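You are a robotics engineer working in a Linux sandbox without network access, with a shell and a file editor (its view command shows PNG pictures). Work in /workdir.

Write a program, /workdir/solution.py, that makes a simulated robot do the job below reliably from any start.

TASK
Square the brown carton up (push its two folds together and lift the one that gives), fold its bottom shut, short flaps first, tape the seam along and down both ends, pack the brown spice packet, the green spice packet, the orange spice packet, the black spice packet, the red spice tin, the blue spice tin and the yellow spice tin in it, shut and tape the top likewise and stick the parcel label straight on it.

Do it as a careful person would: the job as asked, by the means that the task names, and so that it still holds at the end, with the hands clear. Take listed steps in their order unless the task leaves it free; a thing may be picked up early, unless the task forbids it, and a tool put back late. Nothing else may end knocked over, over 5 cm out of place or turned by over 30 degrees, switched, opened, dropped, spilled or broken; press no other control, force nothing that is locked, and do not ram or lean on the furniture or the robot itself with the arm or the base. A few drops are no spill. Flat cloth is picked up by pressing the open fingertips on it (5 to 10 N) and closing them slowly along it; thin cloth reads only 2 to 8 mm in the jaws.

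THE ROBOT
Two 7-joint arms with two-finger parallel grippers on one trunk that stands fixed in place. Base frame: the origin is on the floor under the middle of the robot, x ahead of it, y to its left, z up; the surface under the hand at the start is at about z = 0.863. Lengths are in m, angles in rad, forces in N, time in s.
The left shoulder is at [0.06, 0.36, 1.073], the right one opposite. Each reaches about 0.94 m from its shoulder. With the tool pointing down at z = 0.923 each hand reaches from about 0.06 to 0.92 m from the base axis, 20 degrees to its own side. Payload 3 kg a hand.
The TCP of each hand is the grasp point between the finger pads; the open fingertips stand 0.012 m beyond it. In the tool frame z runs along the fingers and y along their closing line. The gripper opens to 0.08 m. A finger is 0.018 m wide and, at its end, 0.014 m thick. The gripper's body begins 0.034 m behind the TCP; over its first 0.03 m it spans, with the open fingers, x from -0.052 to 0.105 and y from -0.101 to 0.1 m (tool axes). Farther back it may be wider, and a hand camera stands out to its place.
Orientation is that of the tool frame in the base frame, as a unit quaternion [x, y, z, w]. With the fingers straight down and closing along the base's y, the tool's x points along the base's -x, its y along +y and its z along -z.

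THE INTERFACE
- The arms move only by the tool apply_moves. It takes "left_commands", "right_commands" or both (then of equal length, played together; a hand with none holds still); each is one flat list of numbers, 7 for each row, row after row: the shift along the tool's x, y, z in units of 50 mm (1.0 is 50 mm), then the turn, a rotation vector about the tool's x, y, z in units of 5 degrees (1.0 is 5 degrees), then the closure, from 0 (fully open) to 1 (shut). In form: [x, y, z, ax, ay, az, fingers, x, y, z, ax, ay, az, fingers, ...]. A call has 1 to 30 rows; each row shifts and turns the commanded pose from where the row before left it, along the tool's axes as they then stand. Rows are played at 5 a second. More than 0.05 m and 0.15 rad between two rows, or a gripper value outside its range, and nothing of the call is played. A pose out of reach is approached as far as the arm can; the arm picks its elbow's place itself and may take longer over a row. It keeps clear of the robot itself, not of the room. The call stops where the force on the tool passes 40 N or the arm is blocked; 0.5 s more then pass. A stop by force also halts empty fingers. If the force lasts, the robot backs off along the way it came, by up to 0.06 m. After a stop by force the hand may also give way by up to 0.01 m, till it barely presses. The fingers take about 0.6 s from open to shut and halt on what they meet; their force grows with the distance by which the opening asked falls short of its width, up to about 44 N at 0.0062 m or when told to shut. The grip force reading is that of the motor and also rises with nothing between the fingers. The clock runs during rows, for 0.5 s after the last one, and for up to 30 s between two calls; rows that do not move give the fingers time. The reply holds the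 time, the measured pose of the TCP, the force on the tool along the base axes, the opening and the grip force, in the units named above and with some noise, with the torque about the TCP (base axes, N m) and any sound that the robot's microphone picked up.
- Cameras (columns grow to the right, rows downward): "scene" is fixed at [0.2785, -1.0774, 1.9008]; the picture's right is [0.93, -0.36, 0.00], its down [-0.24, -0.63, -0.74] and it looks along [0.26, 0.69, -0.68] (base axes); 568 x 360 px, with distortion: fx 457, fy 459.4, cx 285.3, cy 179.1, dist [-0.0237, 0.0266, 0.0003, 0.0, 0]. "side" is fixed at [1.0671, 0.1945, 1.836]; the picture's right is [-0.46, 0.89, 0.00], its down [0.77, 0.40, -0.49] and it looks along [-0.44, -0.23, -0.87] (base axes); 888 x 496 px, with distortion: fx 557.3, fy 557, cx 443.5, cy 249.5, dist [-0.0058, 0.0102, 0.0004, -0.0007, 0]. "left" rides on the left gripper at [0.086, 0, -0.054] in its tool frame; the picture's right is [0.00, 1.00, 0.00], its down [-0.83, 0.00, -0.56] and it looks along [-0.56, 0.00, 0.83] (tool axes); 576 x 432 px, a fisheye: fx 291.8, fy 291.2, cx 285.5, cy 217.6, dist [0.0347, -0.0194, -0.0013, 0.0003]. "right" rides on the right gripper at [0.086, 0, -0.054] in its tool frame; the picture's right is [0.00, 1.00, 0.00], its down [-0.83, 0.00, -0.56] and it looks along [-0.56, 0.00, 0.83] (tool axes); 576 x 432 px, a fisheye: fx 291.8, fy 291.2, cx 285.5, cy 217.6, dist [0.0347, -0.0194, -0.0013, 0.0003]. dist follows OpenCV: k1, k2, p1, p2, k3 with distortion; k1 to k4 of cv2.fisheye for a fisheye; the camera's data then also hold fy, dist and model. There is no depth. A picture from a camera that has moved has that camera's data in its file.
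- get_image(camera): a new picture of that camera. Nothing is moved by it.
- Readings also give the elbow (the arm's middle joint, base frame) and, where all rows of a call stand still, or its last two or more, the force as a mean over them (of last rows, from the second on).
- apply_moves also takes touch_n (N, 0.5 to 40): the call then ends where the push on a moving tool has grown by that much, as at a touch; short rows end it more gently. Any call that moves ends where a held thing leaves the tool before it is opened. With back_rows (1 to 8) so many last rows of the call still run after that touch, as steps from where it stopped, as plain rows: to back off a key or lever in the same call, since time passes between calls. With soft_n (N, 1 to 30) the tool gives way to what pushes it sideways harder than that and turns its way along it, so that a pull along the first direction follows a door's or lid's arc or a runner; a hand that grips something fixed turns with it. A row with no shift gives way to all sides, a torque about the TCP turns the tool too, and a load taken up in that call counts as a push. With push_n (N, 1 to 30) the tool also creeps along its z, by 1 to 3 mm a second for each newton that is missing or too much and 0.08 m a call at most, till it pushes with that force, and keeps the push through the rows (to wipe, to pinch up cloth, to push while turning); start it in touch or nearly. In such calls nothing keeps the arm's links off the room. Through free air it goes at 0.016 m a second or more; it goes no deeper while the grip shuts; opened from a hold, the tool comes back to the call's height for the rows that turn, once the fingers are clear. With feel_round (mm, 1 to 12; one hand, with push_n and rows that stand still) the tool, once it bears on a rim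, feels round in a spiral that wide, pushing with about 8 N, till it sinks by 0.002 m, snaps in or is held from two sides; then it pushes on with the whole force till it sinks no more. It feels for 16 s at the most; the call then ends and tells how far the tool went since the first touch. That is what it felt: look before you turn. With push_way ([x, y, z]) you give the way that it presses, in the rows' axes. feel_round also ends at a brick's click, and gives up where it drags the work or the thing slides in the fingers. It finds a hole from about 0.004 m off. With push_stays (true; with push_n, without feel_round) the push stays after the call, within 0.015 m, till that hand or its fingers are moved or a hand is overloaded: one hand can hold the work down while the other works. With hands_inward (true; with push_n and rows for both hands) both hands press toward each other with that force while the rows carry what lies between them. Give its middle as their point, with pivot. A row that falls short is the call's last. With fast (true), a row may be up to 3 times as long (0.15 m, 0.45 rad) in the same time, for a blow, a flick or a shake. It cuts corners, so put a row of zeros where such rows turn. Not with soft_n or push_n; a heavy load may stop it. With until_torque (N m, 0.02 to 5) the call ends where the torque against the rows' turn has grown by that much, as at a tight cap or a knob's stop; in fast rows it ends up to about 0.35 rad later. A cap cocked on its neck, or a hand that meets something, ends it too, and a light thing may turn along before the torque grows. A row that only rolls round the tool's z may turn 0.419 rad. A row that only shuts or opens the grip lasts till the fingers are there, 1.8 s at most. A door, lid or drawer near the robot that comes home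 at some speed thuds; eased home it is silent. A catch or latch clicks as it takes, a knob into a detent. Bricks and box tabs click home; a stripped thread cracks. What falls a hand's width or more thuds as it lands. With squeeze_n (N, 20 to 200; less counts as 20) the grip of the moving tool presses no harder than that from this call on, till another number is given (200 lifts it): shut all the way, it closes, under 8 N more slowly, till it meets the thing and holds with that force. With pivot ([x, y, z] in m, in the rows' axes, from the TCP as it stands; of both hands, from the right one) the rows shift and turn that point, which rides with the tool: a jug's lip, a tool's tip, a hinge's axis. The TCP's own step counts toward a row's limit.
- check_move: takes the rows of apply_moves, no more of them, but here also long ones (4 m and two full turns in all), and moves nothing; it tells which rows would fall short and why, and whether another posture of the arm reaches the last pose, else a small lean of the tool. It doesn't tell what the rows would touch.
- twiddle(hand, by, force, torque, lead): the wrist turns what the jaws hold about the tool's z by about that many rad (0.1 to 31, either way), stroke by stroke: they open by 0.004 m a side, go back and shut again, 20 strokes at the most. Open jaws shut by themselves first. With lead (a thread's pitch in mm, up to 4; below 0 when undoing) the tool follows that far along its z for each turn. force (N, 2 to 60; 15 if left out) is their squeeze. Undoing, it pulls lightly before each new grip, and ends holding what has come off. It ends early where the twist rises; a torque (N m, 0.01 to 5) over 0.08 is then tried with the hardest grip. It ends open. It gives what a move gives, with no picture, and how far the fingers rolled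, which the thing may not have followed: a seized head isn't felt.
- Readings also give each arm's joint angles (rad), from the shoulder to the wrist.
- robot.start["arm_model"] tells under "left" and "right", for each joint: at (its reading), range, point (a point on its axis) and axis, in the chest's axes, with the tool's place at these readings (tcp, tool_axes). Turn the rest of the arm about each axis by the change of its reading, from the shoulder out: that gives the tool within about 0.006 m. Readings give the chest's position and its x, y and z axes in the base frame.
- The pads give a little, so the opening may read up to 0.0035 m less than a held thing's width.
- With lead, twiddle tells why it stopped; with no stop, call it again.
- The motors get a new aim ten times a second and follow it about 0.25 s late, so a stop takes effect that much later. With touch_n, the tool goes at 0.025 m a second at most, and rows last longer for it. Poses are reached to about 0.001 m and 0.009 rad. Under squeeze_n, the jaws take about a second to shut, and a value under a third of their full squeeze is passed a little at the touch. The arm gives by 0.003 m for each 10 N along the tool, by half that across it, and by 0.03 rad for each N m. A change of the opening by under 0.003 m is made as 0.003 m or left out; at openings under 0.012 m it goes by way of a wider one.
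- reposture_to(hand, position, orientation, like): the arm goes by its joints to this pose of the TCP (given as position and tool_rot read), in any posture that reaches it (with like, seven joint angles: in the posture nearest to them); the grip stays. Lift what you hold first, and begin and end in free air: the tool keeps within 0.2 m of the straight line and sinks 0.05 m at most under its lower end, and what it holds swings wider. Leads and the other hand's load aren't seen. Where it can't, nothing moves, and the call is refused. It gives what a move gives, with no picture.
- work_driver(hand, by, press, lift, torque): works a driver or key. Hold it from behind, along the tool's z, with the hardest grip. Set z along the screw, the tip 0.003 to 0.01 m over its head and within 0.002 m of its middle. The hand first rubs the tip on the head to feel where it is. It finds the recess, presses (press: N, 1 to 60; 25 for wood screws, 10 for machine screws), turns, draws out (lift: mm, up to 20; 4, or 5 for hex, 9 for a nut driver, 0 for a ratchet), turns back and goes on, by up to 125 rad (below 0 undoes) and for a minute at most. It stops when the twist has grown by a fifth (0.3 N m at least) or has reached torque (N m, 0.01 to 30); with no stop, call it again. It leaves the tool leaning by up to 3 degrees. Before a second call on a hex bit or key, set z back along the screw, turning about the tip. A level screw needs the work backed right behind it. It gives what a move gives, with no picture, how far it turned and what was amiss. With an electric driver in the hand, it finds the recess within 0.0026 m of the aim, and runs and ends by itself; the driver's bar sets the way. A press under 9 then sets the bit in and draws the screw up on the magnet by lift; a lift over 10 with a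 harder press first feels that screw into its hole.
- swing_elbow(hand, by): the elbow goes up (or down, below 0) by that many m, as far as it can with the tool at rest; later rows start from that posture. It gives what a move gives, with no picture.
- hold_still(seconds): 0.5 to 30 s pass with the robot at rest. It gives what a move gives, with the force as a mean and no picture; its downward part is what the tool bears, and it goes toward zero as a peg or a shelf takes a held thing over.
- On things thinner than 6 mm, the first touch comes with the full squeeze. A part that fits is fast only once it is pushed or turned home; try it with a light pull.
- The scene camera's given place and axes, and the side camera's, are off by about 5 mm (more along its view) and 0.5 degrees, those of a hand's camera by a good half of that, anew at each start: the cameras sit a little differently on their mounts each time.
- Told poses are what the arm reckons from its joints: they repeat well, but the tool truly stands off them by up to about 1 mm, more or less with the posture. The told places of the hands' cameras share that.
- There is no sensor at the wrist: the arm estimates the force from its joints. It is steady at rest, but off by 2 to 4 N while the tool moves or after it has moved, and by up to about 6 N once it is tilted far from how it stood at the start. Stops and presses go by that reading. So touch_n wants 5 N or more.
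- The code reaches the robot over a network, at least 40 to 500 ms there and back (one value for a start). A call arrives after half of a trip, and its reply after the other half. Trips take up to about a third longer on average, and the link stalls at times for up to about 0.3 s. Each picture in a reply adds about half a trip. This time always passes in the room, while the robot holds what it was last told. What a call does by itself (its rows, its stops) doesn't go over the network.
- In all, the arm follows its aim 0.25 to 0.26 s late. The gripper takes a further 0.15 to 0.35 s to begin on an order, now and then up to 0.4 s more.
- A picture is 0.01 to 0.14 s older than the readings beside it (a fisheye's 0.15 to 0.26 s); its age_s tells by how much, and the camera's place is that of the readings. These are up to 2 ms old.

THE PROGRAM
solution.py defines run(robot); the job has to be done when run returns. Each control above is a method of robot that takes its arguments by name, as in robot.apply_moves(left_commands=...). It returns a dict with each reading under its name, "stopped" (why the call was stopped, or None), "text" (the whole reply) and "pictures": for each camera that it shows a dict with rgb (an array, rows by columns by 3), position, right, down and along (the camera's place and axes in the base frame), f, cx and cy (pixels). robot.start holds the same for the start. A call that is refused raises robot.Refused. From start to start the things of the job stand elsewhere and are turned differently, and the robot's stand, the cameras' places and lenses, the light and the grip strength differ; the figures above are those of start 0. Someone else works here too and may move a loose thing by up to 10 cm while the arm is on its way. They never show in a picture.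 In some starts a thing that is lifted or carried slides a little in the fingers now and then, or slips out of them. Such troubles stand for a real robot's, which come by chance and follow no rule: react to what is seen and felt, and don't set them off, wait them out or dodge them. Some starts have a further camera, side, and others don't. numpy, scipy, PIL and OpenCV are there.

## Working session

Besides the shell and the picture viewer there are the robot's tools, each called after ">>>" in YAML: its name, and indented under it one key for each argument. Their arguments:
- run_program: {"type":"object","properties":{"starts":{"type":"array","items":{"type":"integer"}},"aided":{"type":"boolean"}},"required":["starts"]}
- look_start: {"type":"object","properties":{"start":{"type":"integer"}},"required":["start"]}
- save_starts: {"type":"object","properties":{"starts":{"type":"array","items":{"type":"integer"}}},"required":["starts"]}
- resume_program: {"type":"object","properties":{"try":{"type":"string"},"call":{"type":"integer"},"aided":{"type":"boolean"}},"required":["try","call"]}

Start 0 reads:
t: 0.0
left_position: [0.5464, 0.3955, 1.1678]
left_tool_rot: [0.0, 1.0, 0.0, 0.0]
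left_ft_force: [0.0, 0.0, 0.0]
left_torque: [0.0, 0.0, 0.0]
left_opening: 0.0799
left_grip_force: 0.1
left_joint angles: [-0.054, -0.232, -0.016, 2.079, -0.003, 1.295, -0.07]
left_elbow: [0.0669, 0.3618, 1.4001]
right_position: [0.5739, -0.1681, 1.1819]
right_tool_rot: [0.001, 1.0, 0.003, 0.001]
right_ft_force: [0.0, 0.0, 0.0]
right_torque: [0.0, 0.0, 0.0]
right_opening: 0.0799
right_grip_force: 0.1
right_joint angles: [0.271, -0.047, 0.084, 1.84, 0.009, 1.346, 0.353]
right_elbow: [0.1229, -0.335, 1.3931]
chest position: [-0.0001, -0.0, 1.073]
chest axes: [[1.0, -0.0002, 0.0], [0.0002, 1.0, 0.0], [0.0, 0.0, 1.0]]
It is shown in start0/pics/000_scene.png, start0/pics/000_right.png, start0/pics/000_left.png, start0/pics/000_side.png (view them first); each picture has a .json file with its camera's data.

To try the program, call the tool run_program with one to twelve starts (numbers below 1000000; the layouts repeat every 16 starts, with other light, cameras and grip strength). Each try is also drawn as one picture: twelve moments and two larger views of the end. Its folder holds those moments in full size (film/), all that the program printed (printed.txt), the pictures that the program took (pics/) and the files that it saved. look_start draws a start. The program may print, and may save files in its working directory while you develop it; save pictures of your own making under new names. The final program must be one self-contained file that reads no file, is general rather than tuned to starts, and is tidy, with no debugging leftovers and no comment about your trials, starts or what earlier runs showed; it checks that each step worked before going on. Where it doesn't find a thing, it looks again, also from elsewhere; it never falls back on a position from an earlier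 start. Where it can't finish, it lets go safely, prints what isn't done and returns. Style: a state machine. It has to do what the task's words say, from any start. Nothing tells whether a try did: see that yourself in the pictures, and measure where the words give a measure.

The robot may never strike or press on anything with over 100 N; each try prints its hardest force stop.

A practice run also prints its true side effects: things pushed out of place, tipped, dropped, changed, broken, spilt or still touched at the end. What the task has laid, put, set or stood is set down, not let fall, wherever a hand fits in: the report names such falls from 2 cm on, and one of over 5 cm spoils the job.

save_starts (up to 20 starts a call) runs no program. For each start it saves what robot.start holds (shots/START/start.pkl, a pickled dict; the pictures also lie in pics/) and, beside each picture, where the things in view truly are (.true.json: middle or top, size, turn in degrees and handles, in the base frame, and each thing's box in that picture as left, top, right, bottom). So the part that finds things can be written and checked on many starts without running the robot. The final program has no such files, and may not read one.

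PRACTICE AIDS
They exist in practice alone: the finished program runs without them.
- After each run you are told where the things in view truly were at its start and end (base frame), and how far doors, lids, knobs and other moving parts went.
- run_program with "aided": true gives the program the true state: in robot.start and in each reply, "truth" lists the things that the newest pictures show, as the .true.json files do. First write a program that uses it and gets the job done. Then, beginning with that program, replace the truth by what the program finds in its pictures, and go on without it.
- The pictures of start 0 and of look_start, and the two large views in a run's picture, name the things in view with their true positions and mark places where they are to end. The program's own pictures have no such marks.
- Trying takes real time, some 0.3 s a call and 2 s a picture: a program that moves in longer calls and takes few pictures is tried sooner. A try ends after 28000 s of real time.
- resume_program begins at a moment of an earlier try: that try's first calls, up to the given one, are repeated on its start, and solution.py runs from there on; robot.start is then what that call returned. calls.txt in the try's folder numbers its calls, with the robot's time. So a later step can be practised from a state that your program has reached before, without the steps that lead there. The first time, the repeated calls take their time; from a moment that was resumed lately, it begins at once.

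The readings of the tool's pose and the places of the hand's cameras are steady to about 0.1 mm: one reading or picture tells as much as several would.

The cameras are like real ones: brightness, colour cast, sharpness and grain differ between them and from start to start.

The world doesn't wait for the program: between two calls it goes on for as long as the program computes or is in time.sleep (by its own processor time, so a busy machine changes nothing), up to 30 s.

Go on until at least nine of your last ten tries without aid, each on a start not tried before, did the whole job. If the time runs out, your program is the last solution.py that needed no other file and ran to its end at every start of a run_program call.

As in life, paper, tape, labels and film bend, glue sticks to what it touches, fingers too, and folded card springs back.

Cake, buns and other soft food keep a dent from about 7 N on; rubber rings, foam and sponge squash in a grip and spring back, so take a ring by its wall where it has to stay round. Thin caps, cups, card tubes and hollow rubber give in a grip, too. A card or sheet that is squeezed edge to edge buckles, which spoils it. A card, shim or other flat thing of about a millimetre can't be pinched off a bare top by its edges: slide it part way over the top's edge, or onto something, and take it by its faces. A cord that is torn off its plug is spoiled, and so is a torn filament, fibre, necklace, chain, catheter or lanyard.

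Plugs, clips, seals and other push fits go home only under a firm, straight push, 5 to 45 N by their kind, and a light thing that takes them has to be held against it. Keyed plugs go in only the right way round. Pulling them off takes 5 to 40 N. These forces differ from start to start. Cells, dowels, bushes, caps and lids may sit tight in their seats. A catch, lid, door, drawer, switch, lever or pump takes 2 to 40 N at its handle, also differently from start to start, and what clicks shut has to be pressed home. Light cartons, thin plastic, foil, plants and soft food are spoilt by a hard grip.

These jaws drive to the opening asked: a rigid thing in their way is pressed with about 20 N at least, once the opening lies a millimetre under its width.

```bash
cd /workdir; ls -laR . | head -50; cat start0/pics/*.json; nproc; free -g; python3 -V; pip list 2>/dev/null
```

```text
.:
total 16
drwxr-xr-x  4 agent agent 4096 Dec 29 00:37 .
drwxr-xr-x 22 root  root  4096 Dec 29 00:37 ..
drwxr-xr-x  2 agent agent 4096 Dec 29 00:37 pics
drwxr-xr-x  3 agent agent 4096 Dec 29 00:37 start0

./pics:
total 8
drwxr-xr-x 2 agent agent 4096 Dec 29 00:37 .
drwxr-xr-x 4 agent agent 4096 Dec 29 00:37 ..

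./start0:
total 12
drwxr-xr-x 3 agent agent 4096 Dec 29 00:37 .
drwxr-xr-x 4 agent agent 4096 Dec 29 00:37 ..
drwxr-xr-x 2 agent agent 4096 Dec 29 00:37 pics

./start0/pics:
total 1664
drwxr-xr-x 2 agent agent   4096 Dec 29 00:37 .
drwxr-xr-x 3 agent agent   4096 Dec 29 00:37 ..
-rw-r--r-- 1 agent agent    270 Jan  1  1970 000_left.json
-rw-r--r-- 1 agent agent 318618 Jan  1  1970 000_left.png
-rw-r--r-- 1 agent agent    272 Jan  1  1970 000_right.json
-rw-r--r-- 1 agent agent 408710 Jan  1  1970 000_right.png
-rw-r--r-- 1 agent agent    273 Jan  1  1970 000_scene.json
-rw-r--r-- 1 agent agent 351338 Jan  1  1970 000_scene.png
-rw-r--r-- 1 agent agent    276 Jan  1  1970 000_side.json
-rw-r--r-- 1 agent agent 596750 Jan  1  1970 000_side.png
{"position": [0.4601, 0.3957, 1.2219], "right": [0.0015, 1.0, 0.0], "down": [0.8261, -0.0012, 0.5635], "along": [0.5635, -0.0008, -0.8261], "f": 291.8, "cx": 285.5, "cy": 217.6, "fy": 291.2, "dist": [0.0347, -0.0194, -0.0013, 0.0003], "model": "fisheye", "age_s": 0.207}{"position": [0.4867, -0.1682, 1.2364], "right": [0.002, 1.0, 0.0049], "down": [0.8258, -0.0044, 0.5638], "along": [0.5639, 0.0029, -0.8258], "f": 291.8, "cx": 285.5, "cy": 217.6, "fy": 291.2, "dist": [0.0347, -0.0194, -0.0013, 0.0003], "model": "fisheye", "age_s": 0.178}{"position": [0.2785, -1.0774, 1.9008], "right": [0.9342, -0.3568, 0.0], "down": [-0.2413, -0.6317, -0.7367], "along": [0.2628, 0.6882, -0.6762], "f": 457.0, "cx": 285.3, "cy": 179.1, "fy": 459.4, "dist": [-0.0237, 0.0266, 0.0003, 0.0, 0], "model": "radial", "age_s": 0.09}{"position": [1.0671, 0.1945, 1.836], "right": [-0.4601, 0.8879, 0.0], "down": [0.7736, 0.4008, -0.4908], "along": [-0.4358, -0.2258, -0.8713], "f": 557.3, "cx": 443.5, "cy": 249.5, "fy": 557.0, "dist": [-0.0058, 0.0102, 0.0004, -0.0007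, 0], "model": "radial", "age_s": 0.093}2
               total        used        free      shared  buff/cache   available
Mem:               3           0           3           0           0           3
Swap:              0           0           0
Python 3.13.15
```

View /workdir/start0/pics/000_scene.png

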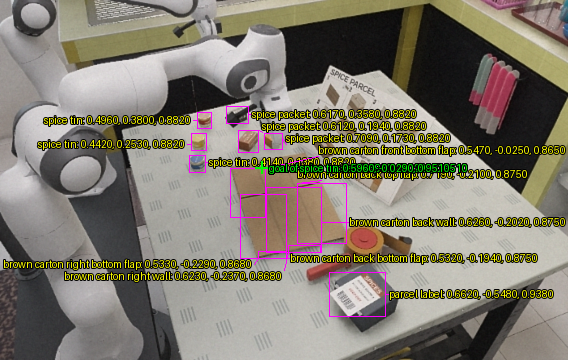

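View /workdir/start0/pics/000_side.png

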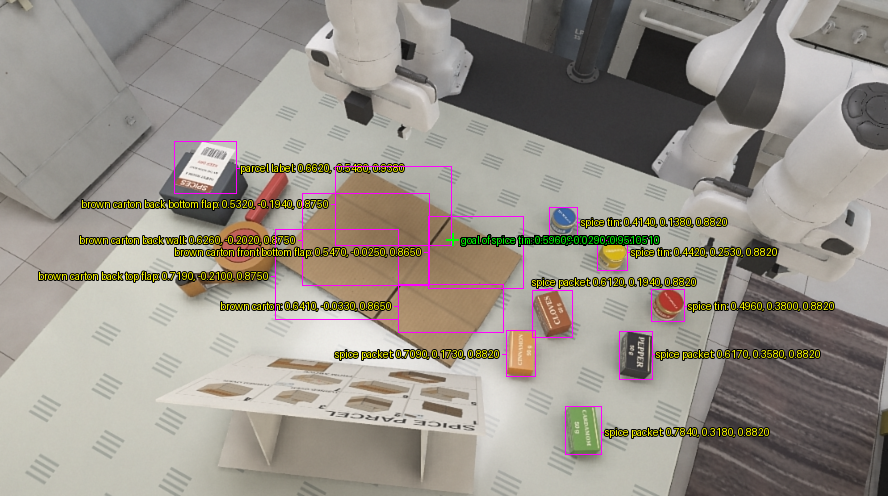

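View /workdir/start0/pics/000_left.png

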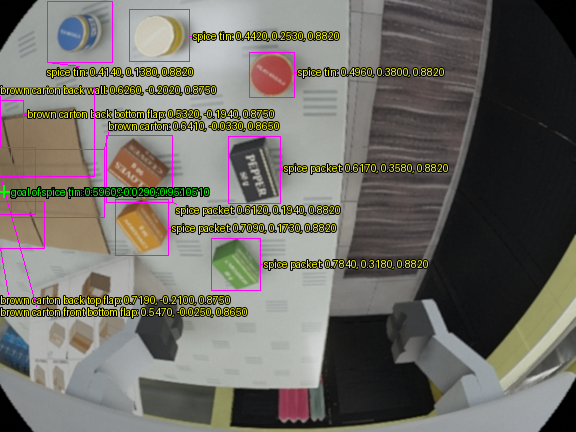

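View /workdir/start0/pics/000_right.png

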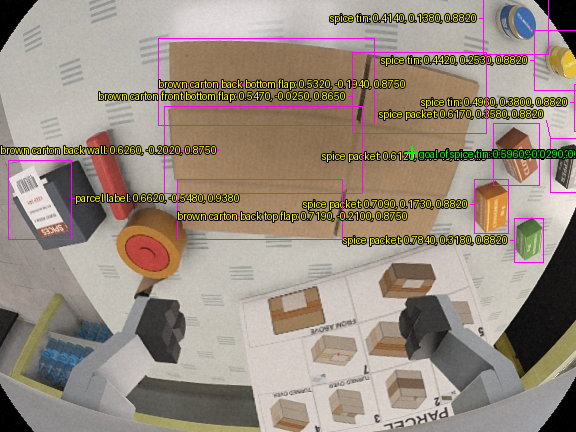

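>>> save_starts:
  starts: [0,1,2,3,4,5,6,7,8,9,10,11,12,13,14,15]

```text
shots/0: start.pkl, pics/000_scene.true.json, pics/000_right.true.json, pics/000_left.true.json, pics/000_side.true.json
shots/1: start.pkl, pics/000_scene.true.json, pics/000_right.true.json, pics/000_left.true.json, pics/000_side.true.json
shots/2: start.pkl, pics/000_scene.true.json, pics/000_right.true.json, pics/000_left.true.json, pics/000_side.true.json
shots/3: start.pkl, pics/000_scene.true.json, pics/000_right.true.json, pics/000_left.true.json, pics/000_side.true.json
shots/4: start.pkl, pics/000_scene.true.json, pics/000_right.true.json, pics/000_left.true.json, pics/000_side.true.json
shots/5: start.pkl, pics/000_scene.true.json, pics/000_right.true.json, pics/000_left.true.json, pics/000_side.true.json
shots/6: start.pkl, pics/000_scene.true.json, pics/000_right.true.json, pics/000_left.true.json, pics/000_side.true.json
shots/7: start.pkl, pics/000_scene.true.json, pics/000_right.true.json, pics/000_left.true.json, pics/000_side.true.json
shots/8: start.pkl, pics/000_scene.true.json, pics/000_right.true.json, pics/000_left.true.json, pics/000_side.true.json
shots/9: start.pkl, pics/000_scene.true.json, pics/000_right.true.json, pics/000_left.true.json, pics/000_side.true.json
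shots/10: start.pkl, pics/000_scene.true.json, pics/000_right.true.json, pics/000_left.true.json, pics/000_side.true.json
shots/11: start.pkl, pics/000_scene.true.json, pics/000_right.true.json, pics/000_left.true.json, pics/000_side.true.json
shots/12: start.pkl, pics/000_scene.true.json, pics/000_right.true.json, pics/000_left.true.json, pics/000_side.true.json
shots/13: start.pkl, pics/000_scene.true.json, pics/000_right.true.json, pics/000_left.true.json, pics/000_side.true.json
shots/14: start.pkl, pics/000_scene.true.json, pics/000_right.true.json, pics/000_left.true.json, pics/000_side.true.json
shots/15: start.pkl, pics/000_scene.true.json, pics/000_right.true.json, pics/000_left.true.json, pics/000_side.true.json
```

```bash
cd /workdir; ls -la shots/0 shots/0/pics; for c in scene side right; do echo $c; python3 -c "
import json
d=json.load(open('shots/0/pics/000_$c.true.json'))
for t in (d if isinstance(d,list) else d.items()): print(t)
"; done; python3 -c "
import pickle
d=pickle.load(open('shots/0/start.pkl','rb'))
for k,v in d.items():
    if k=='pictures':
        for c,p in v.items(): print(c,{a:(b if a!='rgb' else b.shape) for a,b in p.items()})
    else: print(k,v)
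"
```

```text
shots/0:
total 3368
drwxr-xr-x  3 agent agent    4096 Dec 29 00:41 .
drwxr-xr-x 18 agent agent    4096 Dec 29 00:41 ..
drwxr-xr-x  2 agent agent    4096 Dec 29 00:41 pics
-rw-r--r--  1 agent agent 3433233 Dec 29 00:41 start.pkl

shots/0/pics:
total 1628
drwxr-xr-x 2 agent agent   4096 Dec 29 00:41 .
drwxr-xr-x 3 agent agent   4096 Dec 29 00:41 ..
-rw-r--r-- 1 agent agent    270 Jan  1  1970 000_left.json
-rw-r--r-- 1 agent agent 298696 Jan  1  1970 000_left.png
-rw-r--r-- 1 agent agent   3040 Jan  1  1970 000_left.true.json
-rw-r--r-- 1 agent agent    272 Jan  1  1970 000_right.json
-rw-r--r-- 1 agent agent 404385 Jan  1  1970 000_right.png
-rw-r--r-- 1 agent agent   3046 Jan  1  1970 000_right.true.json
-rw-r--r-- 1 agent agent    273 Jan  1  1970 000_scene.json
-rw-r--r-- 1 agent agent 337941 Jan  1  1970 000_scene.png
-rw-r--r-- 1 agent agent   3084 Jan  1  1970 000_scene.true.json
-rw-r--r-- 1 agent agent    276 Jan  1  1970 000_side.json
-rw-r--r-- 1 agent agent 579473 Jan  1  1970 000_side.png
-rw-r--r-- 1 agent agent   3084 Jan  1  1970 000_side.true.json
scene
('time_s', 0.0)
('things', [{'name': 'brown carton', 'centre': [0.641, -0.033, 0.865], 'size': [0.24, 0.101, 0.004], 'yaw': -95.0, 'tilt': 0, 'foot_top_z': [0.863, 0.866]}, {'name': 'spice packet', 'centre': [0.612, 0.194, 0.882], 'size': [0.07, 0.044, 0.038], 'yaw': -136.0, 'tilt': 0, 'foot_top_z': [0.863, 0.901], 'box': [238, 130, 258, 152]}, {'name': 'brown carton inside', 'top': [0.596, -0.029, 0.951], 'size': [0.228, 0.158], 'yaw': -95.0}, {'name': 'spice packet', 'centre': [0.784, 0.318, 0.882], 'size': [0.07, 0.044, 0.038], 'yaw': 28.0, 'tilt': 0, 'foot_top_z': [0.863, 0.901]}, {'name': 'spice packet', 'centre': [0.709, 0.173, 0.882], 'size': [0.07, 0.044, 0.038], 'yaw': -159.0, 'tilt':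 0, 'foot_top_z': [0.863, 0.901], 'box': [264, 133, 282, 149]}, {'name': 'spice packet', 'centre': [0.617, 0.358, 0.882], 'size': [0.07, 0.044, 0.038], 'yaw': 15.0, 'tilt': 0, 'foot_top_z': [0.863, 0.901], 'box': [226, 106, 248, 123]}, {'name': 'spice tin', 'centre': [0.496, 0.38, 0.882], 'size': [0.048, 0.048, 0.039], 'yaw': 55.0, 'tilt': 0, 'foot_top_z': [0.863, 0.902], 'box': [197, 112, 211, 128]}, {'name': 'spice tin', 'centre': [0.414, 0.138, 0.882], 'size': [0.048, 0.048, 0.039], 'yaw': 64.0, 'tilt': 0, 'foot_top_z': [0.863, 0.902], 'box': [189, 155, 205, 172]}, {'name': 'spice tin', 'centre': [0.442, 0.253, 0.882], 'size': [0.048, 0.048, 0.039], 'yaw': -59.0, 'tilt': 0, 'foot_top_z': [0.863, 0.902], 'box': [191, 133, 206, 150]}, {'name': 'parcel label', 'centre': [0.662, -0.548, 0.938], 'size': [0.076, 0.114, 0.0], 'yaw': -79.0, 'tilt': 0, 'foot_top_z': [0.937, 0.939], 'box': [329, 272, 385, 316]}, {'name': 'brown carton back bottom flap', 'centre': [0.532, -0.194, 0.875], 'handles': [[0.494, -0.23, 0.875]], 'moves': 'turns', 'axis': [-0.09, -1.0, 0.0], 'pivot': [0.575, -0.198, 0.875], 'now': 0.0, 'shut_open': [90.0, 0.0], 'box': [240, 194, 286, 258]}, {'name': 'brown carton back wall', 'centre': [0.626, -0.202, 0.875], 'moves': 'turns', 'axis': [-1.0, 0.09, 0.0], 'pivot': [0.615, -0.322, 0.873], 'now': 178.0, 'shut_open': [90.0, 0.0], 'box': [266, 187, 321, 252]}, {'name': 'brown carton right bottom flap', 'centre': [0.533, -0.229, 0.868], 'handles': [[0.501, -0.199, 0.867]], 'moves': 'turns', 'axis': [0.09, 1.0, -0.03], 'pivot': [0.576, -0.233, 0.868], 'now': -0.0, 'shut_open': [90.0, 0.0], 'box': [258, 251, 286, 258]}, {'name': 'brown carton right wall', 'centre': [0.623, -0.237, 0.868], 'moves': 'turns', 'axis': [-1.0, 0.09, 0.0], 'pivot': [0.63, -0.152, 0.866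], 'now': 2.0, 'shut_open': [90.0, 0.0], 'box': [288, 245, 320, 252]}, {'name': 'brown carton back top flap', 'centre': [0.719, -0.21, 0.875], 'handles': [[0.754, -0.213, 0.875]], 'moves': 'turns', 'axis': [0.09, 1.0, 0.0], 'pivot': [0.676, -0.206, 0.875], 'now': 0.0, 'shut_open': [90.0, 0.0], 'box': [297, 183, 346, 243]}, {'name': 'brown carton front bottom flap', 'centre': [0.547, -0.025, 0.865], 'handles': [[0.516, 0.017, 0.865]], 'moves': 'turns', 'axis': [0.09, 1.0, 0.0], 'pivot': [0.59, -0.028, 0.865], 'now': 0.0, 'shut_open': [90.0, 0.0], 'box': [230, 168, 265, 217]}])
side
('time_s', 0.0)
('things', [{'name': 'brown carton', 'centre': [0.641, -0.033, 0.865], 'size': [0.24, 0.101, 0.004], 'yaw': -95.0, 'tilt': 0, 'foot_top_z': [0.863, 0.866], 'box': [398, 284, 503, 332]}, {'name': 'spice packet', 'centre': [0.612, 0.194, 0.882], 'size': [0.07, 0.044, 0.038], 'yaw': -136.0, 'tilt': 0, 'foot_top_z': [0.863, 0.901], 'box': [532, 290, 572, 337]}, {'name': 'brown carton inside', 'top': [0.596, -0.029, 0.951], 'size': [0.228, 0.158], 'yaw': -95.0}, {'name': 'spice packet', 'centre': [0.784, 0.318, 0.882], 'size': [0.07, 0.044, 0.038], 'yaw': 28.0, 'tilt': 0, 'foot_top_z': [0.863, 0.901], 'box': [565, 406, 601, 454]}, {'name': 'spice packet', 'centre': [0.709, 0.173, 0.882], 'size': [0.07, 0.044, 0.038], 'yaw': -159.0, 'tilt': 0, 'foot_top_z': [0.863, 0.901], 'box': [506, 330, 535, 376]}, {'name': 'spice packet', 'centre': [0.617, 0.358, 0.882], 'size': [0.07, 0.044, 0.038], 'yaw': 15.0, 'tilt': 0, 'foot_top_z': [0.863, 0.901], 'box': [619, 331, 652, 379]}, {'name': 'spice tin', 'centre': [0.496, 0.38, 0.882], 'size': [0.048, 0.048, 0.039], 'yaw': 55.0, 'tilt': 0, 'foot_top_z': [0.863, 0.902], 'box': [651, 289, 684, 321]}, {'name': 'spice tin', 'centre': [0.414, 0.138, 0.882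], 'size': [0.048, 0.048, 0.039], 'yaw': 64.0, 'tilt': 0, 'foot_top_z': [0.863, 0.902], 'box': [549, 207, 577, 237]}, {'name': 'spice tin', 'centre': [0.442, 0.253, 0.882], 'size': [0.048, 0.048, 0.039], 'yaw': -59.0, 'tilt': 0, 'foot_top_z': [0.863, 0.902], 'box': [597, 240, 627, 270]}, {'name': 'parcel label', 'centre': [0.662, -0.548, 0.938], 'size': [0.076, 0.114, 0.0], 'yaw': -79.0, 'tilt': 0, 'foot_top_z': [0.937, 0.939], 'box': [174, 141, 236, 193]}, {'name': 'brown carton back bottom flap', 'centre': [0.532, -0.194, 0.875], 'handles': [[0.494, -0.23, 0.875]], 'moves': 'turns', 'axis': [-0.09, -1.0, 0.0], 'pivot': [0.575, -0.198, 0.875], 'now': 0.0, 'shut_open': [90.0, 0.0], 'box': [335, 166, 451, 245]}, {'name': 'brown carton back wall', 'centre': [0.626, -0.202, 0.875], 'moves': 'turns', 'axis': [-1.0, 0.09, 0.0], 'pivot': [0.615, -0.322, 0.873], 'now': 178.0, 'shut_open': [90.0, 0.0], 'box': [302, 193, 429, 285]}, {'name': 'brown carton right bottom flap', 'centre': [0.533, -0.229, 0.868], 'handles': [[0.501, -0.199, 0.867]], 'moves': 'turns', 'axis': [0.09, 1.0, -0.03], 'pivot': [0.576, -0.233, 0.868], 'now': -0.0, 'shut_open': [90.0, 0.0]}, {'name': 'brown carton right wall', 'centre': [0.623, -0.237, 0.868], 'moves': 'turns', 'axis': [-1.0, 0.09, 0.0], 'pivot': [0.63, -0.152, 0.866], 'now': 2.0, 'shut_open': [90.0, 0.0]}, {'name': 'brown carton back top flap', 'centre': [0.719, -0.21, 0.875], 'handles': [[0.754, -0.213, 0.875]], 'moves': 'turns', 'axis': [0.09, 1.0, 0.0], 'pivot': [0.676, -0.206, 0.875], 'now': 0.0, 'shut_open': [90.0, 0.0], 'box': [275, 229, 398, 319]}, {'name': 'brown carton front bottom flap', 'centre': [0.547, -0.025, 0.865], 'handles': [[0.516, 0.017, 0.865]], 'moves': 'turns', 'axis': [0.09, 1.0, 0.0], 'pivot': [0.59, -0.028, 0.865], 'now':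 0.0, 'shut_open': [90.0, 0.0], 'box': [428, 216, 523, 288]}])
right
('time_s', 0.0)
('things', [{'name': 'brown carton', 'centre': [0.641, -0.033, 0.865], 'size': [0.24, 0.101, 0.004], 'yaw': -95.0, 'tilt': 0, 'foot_top_z': [0.863, 0.866]}, {'name': 'spice packet', 'centre': [0.612, 0.194, 0.882], 'size': [0.07, 0.044, 0.038], 'yaw': -136.0, 'tilt': 0, 'foot_top_z': [0.863, 0.901], 'box': [493, 123, 539, 185]}, {'name': 'brown carton inside', 'top': [0.596, -0.029, 0.951], 'size': [0.228, 0.158], 'yaw': -95.0}, {'name': 'spice packet', 'centre': [0.784, 0.318, 0.882], 'size': [0.07, 0.044, 0.038], 'yaw': 28.0, 'tilt': 0, 'foot_top_z': [0.863, 0.901], 'box': [514, 218, 543, 262]}, {'name': 'spice packet', 'centre': [0.709, 0.173, 0.882], 'size': [0.07, 0.044, 0.038], 'yaw': -159.0, 'tilt': 0, 'foot_top_z': [0.863, 0.901], 'box': [474, 179, 508, 233]}, {'name': 'spice packet', 'centre': [0.617, 0.358, 0.882], 'size': [0.07, 0.044, 0.038], 'yaw': 15.0, 'tilt': 0, 'foot_top_z': [0.863, 0.901], 'box': [550, 138, 590, 192]}, {'name': 'spice tin', 'centre': [0.496, 0.38, 0.882], 'size': [0.048, 0.048, 0.039], 'yaw': 55.0, 'tilt': 0, 'foot_top_z': [0.863, 0.902], 'box': [574, 84, 611, 131]}, {'name': 'spice tin', 'centre': [0.414, 0.138, 0.882], 'size': [0.048, 0.048, 0.039], 'yaw': 64.0, 'tilt': 0, 'foot_top_z': [0.863, 0.902], 'box': [483, -12, 548, 54]}, {'name': 'spice tin', 'centre': [0.442, 0.253, 0.882], 'size': [0.048, 0.048, 0.039], 'yaw': -59.0, 'tilt': 0, 'foot_top_z': [0.863, 0.902], 'box': [534, 30, 586, 90]}, {'name': 'parcel label', 'centre': [0.662, -0.548, 0.938], 'size': [0.076, 0.114, 0.0], 'yaw': -79.0, 'tilt': 0, 'foot_top_z': [0.937, 0.939], 'box': [8, 160, 71, 239]}, {'name': 'brown carton back bottom flap', 'centre': [0.532, -0.194, 0.875], 'handles': [[0.494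, -0.23, 0.875]], 'moves': 'turns', 'axis': [-0.09, -1.0, 0.0], 'pivot': [0.575, -0.198, 0.875], 'now': 0.0, 'shut_open': [90.0, 0.0], 'box': [158, 38, 374, 125]}, {'name': 'brown carton back wall', 'centre': [0.626, -0.202, 0.875], 'moves': 'turns', 'axis': [-1.0, 0.09, 0.0], 'pivot': [0.615, -0.322, 0.873], 'now': 178.0, 'shut_open': [90.0, 0.0], 'box': [164, 106, 362, 193]}, {'name': 'brown carton right bottom flap', 'centre': [0.533, -0.229, 0.868], 'handles': [[0.501, -0.199, 0.867]], 'moves': 'turns', 'axis': [0.09, 1.0, -0.03], 'pivot': [0.576, -0.233, 0.868], 'now': -0.0, 'shut_open': [90.0, 0.0]}, {'name': 'brown carton right wall', 'centre': [0.623, -0.237, 0.868], 'moves': 'turns', 'axis': [-1.0, 0.09, 0.0], 'pivot': [0.63, -0.152, 0.866], 'now': 2.0, 'shut_open': [90.0, 0.0]}, {'name': 'brown carton back top flap', 'centre': [0.719, -0.21, 0.875], 'handles': [[0.754, -0.213, 0.875]], 'moves': 'turns', 'axis': [0.09, 1.0, 0.0], 'pivot': [0.676, -0.206, 0.875], 'now': 0.0, 'shut_open': [90.0, 0.0], 'box': [177, 179, 342, 239]}, {'name': 'brown carton front bottom flap', 'centre': [0.547, -0.025, 0.865], 'handles': [[0.516, 0.017, 0.865]], 'moves': 'turns', 'axis': [0.09, 1.0, 0.0], 'pivot': [0.59, -0.028, 0.865], 'now': 0.0, 'shut_open': [90.0, 0.0], 'box': [352, 52, 486, 133]}])
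stopped None
text t: 0.0
left_position: [0.5464, 0.3955, 1.1678]
left_tool_rot: [0.0, 1.0, 0.0, 0.0]
left_ft_force: [0.0, 0.0, 0.0]
left_torque: [0.0, 0.0, 0.0]
left_opening: 0.0799
left_grip_force: 0.1
left_joint angles: [-0.054, -0.232, -0.016, 2.079, -0.003, 1.295, -0.07]
left_elbow: [0.0669, 0.3618, 1.4001]
right_position: [0.5739, -0.1681, 1.1819]
right_tool_rot: [0.001, 1.0, 0.003, 0.001]
right_ft_force: [0.0, 0.0, 0.0]
right_torque: [0.0, 0.0, 0.0]
right_opening: 0.0799
right_grip_force: 0.1
right_joint angles: [0.271, -0.047, 0.084, 1.84, 0.009, 1.346, 0.353]
right_elbow: [0.1229, -0.335, 1.3931]
chest position: [-0.0001, -0.0, 1.073]
chest axes: [[1.0, -0.0002, 0.0], [0.0002, 1.0, 0.0], [0.0, 0.0, 1.0]]
t 0.0
left_position [0.5464, 0.3955, 1.1678]
left_tool_rot [0.0, 1.0, 0.0, 0.0]
left_ft_force [0.0, 0.0, 0.0]
left_torque [0.0, 0.0, 0.0]
left_opening 0.0799
left_grip_force 0.1
left_joint angles [-0.054, -0.232, -0.016, 2.079, -0.003, 1.295, -0.07]
left_elbow [0.0669, 0.3618, 1.4001]
right_position [0.5739, -0.1681, 1.1819]
right_tool_rot [0.001, 1.0, 0.003, 0.001]
right_ft_force [0.0, 0.0, 0.0]
right_torque [0.0, 0.0, 0.0]
right_opening 0.0799
right_grip_force 0.1
right_joint angles [0.271, -0.047, 0.084, 1.84, 0.009, 1.346, 0.353]
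right_elbow [0.1229, -0.335, 1.3931]
chest position [-0.0001, -0.0, 1.073]
chest axes [[1.0, -0.0002, 0.0], [0.0002, 1.0, 0.0], [0.0, 0.0, 1.0]]
scene {'position': array([ 0.2785, -1.0774,  1.9008]), 'right': array([ 0.9342, -0.3568,  0.    ]), 'down': array([-0.2413, -0.6317, -0.7367]), 'along': array([ 0.2628,  0.6882, -0.6762]), 'f': 457.0, 'cx': 285.3, 'cy': 179.1, 'fy': 459.4, 'dist': array([-0.0237,  0.0266,  0.0003,  0.    ,  0.    ]), 'model': 'radial', 'age_s': 0.09, 'rgb': (360, 568, 3)}
right {'position': array([ 0.4867, -0.1682,  1.2364]), 'right': array([0.002 , 1.    , 0.0049]), 'down': array([ 0.8258, -0.0044,  0.5638]), 'along': array([ 0.5639,  0.0029, -0.8258]), 'f': 291.8, 'cx': 285.5, 'cy': 217.6, 'fy': 291.2, 'dist': array([ 0.0347, -0.0194, -0.0013,  0.0003]), 'model': 'fisheye', 'age_s': 0.178, 'rgb': (432, 576, 3)}
left {'position': array([0.4601, 0.3957, 1.2219]), 'right': array([0.0015, 1.    , 0.    ]), 'down': array([ 0.8261, -0.0012,  0.5635]), 'along': array([ 5.635e-01, -8.000e-04, -8.261e-01]), 'f': 291.8, 'cx': 285.5, 'cy': 217.6, 'fy': 291.2, 'dist': array([ 0.0347, -0.0194, -0.0013,  0.0003]), 'model': 'fisheye', 'age_s': 0.207, 'rgb': (432, 576, 3)}
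side {'position': array([1.0671, 0.1945, 1.836 ]), 'right': array([-0.4601,  0.8879,  0.    ]), 'down': array([ 0.7736,  0.4008, -0.4908]), 'along': array([-0.4358, -0.2258, -0.8713]), 'f': 557.3, 'cx': 443.5, 'cy': 249.5, 'fy': 557.0, 'dist': array([-0.0058,  0.0102,  0.0004, -0.0007,  0.    ]), 'model': 'radial', 'age_s': 0.093, 'rgb': (496, 888, 3)}
arm_model {'left': {'at': [-0.0548, -0.23248, -0.01658, 2.07816, -0.00384, 1.29573, -0.07016], 'range': [[-2.86234, 2.86234], [-1.72788, 1.72788], [-2.86234, 2.86234], [0.10472, 3.03687], [-2.86234, 2.86234], [-0.57596, 3.12414], [-3.64774, 2.07694]], 'point': [[0.06, 0.36, 0.0], [0.06, 0.36, 0.0], [-0.0127, 0.356, 0.3075], [0.0674, 0.3618, 0.3265], [0.4584, 0.3895, 0.3017], [0.4584, 0.3895, 0.3017], [0.5462, 0.3956, 0.1947]], 'axis': [[0.0, 0.0, -1.0], [-0.0548, 0.9985, 0.0], [0.2301, 0.0126, -0.9731], [-0.0709, 0.9975, -0.0038], [-0.9601, -0.0672, 0.2714], [-0.0698, 0.9976, -0.0001], [-0.0002, 0.0001, 1.0]], 'slides': [False, False, False, False, False, False, False], 'tcp': [0.5462, 0.3956, 0.0947], 'tool_axes': [[-1.0, 0.0004, -0.0002], [0.0004, 1.0, -0.0001], [0.0002, -0.0001, -1.0]]}, 'right': {'at': [0.27053, -0.04782, 0.08378, 1.84028, 0.00838, 1.34635, 0.35308], 'range': [[-2.86234, 2.86234], [-1.72788, 1.72788], [-2.86234, 2.86234], [0.10472, 3.03687], [-2.86234, 2.86234], [-0.57596, 3.12414], [-3.64774, 2.07694]], 'point': [[0.06, -0.36, 0.0], [0.06, -0.36, 0.0], [0.0454, -0.364, 0.3156], [0.1227, -0.3354, 0.3196], [0.4911, -0.1993, 0.3155], [0.4911, -0.1993, 0.3155], [0.5738, -0.1684, 0.2088]], 'axis': [[0.0, 0.0, 1.0], [-0.2672, 0.9636, 0.0], [-0.0461, -0.0128, 0.9989], [-0.3468, 0.938, -0.004], [0.9153, 0.3374, -0.2201], [-0.345, 0.9386, 0.0041], [0.0009, 0.0047, -1.0]], 'slides': [False, False, False, False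, False, False, False], 'tcp': [0.5739, -0.1679, 0.1088], 'tool_axes': [[-1.0, 0.0008, -0.0009], [0.0008, 1.0, 0.0047], [0.0009, 0.0047, -1.0]]}}
```

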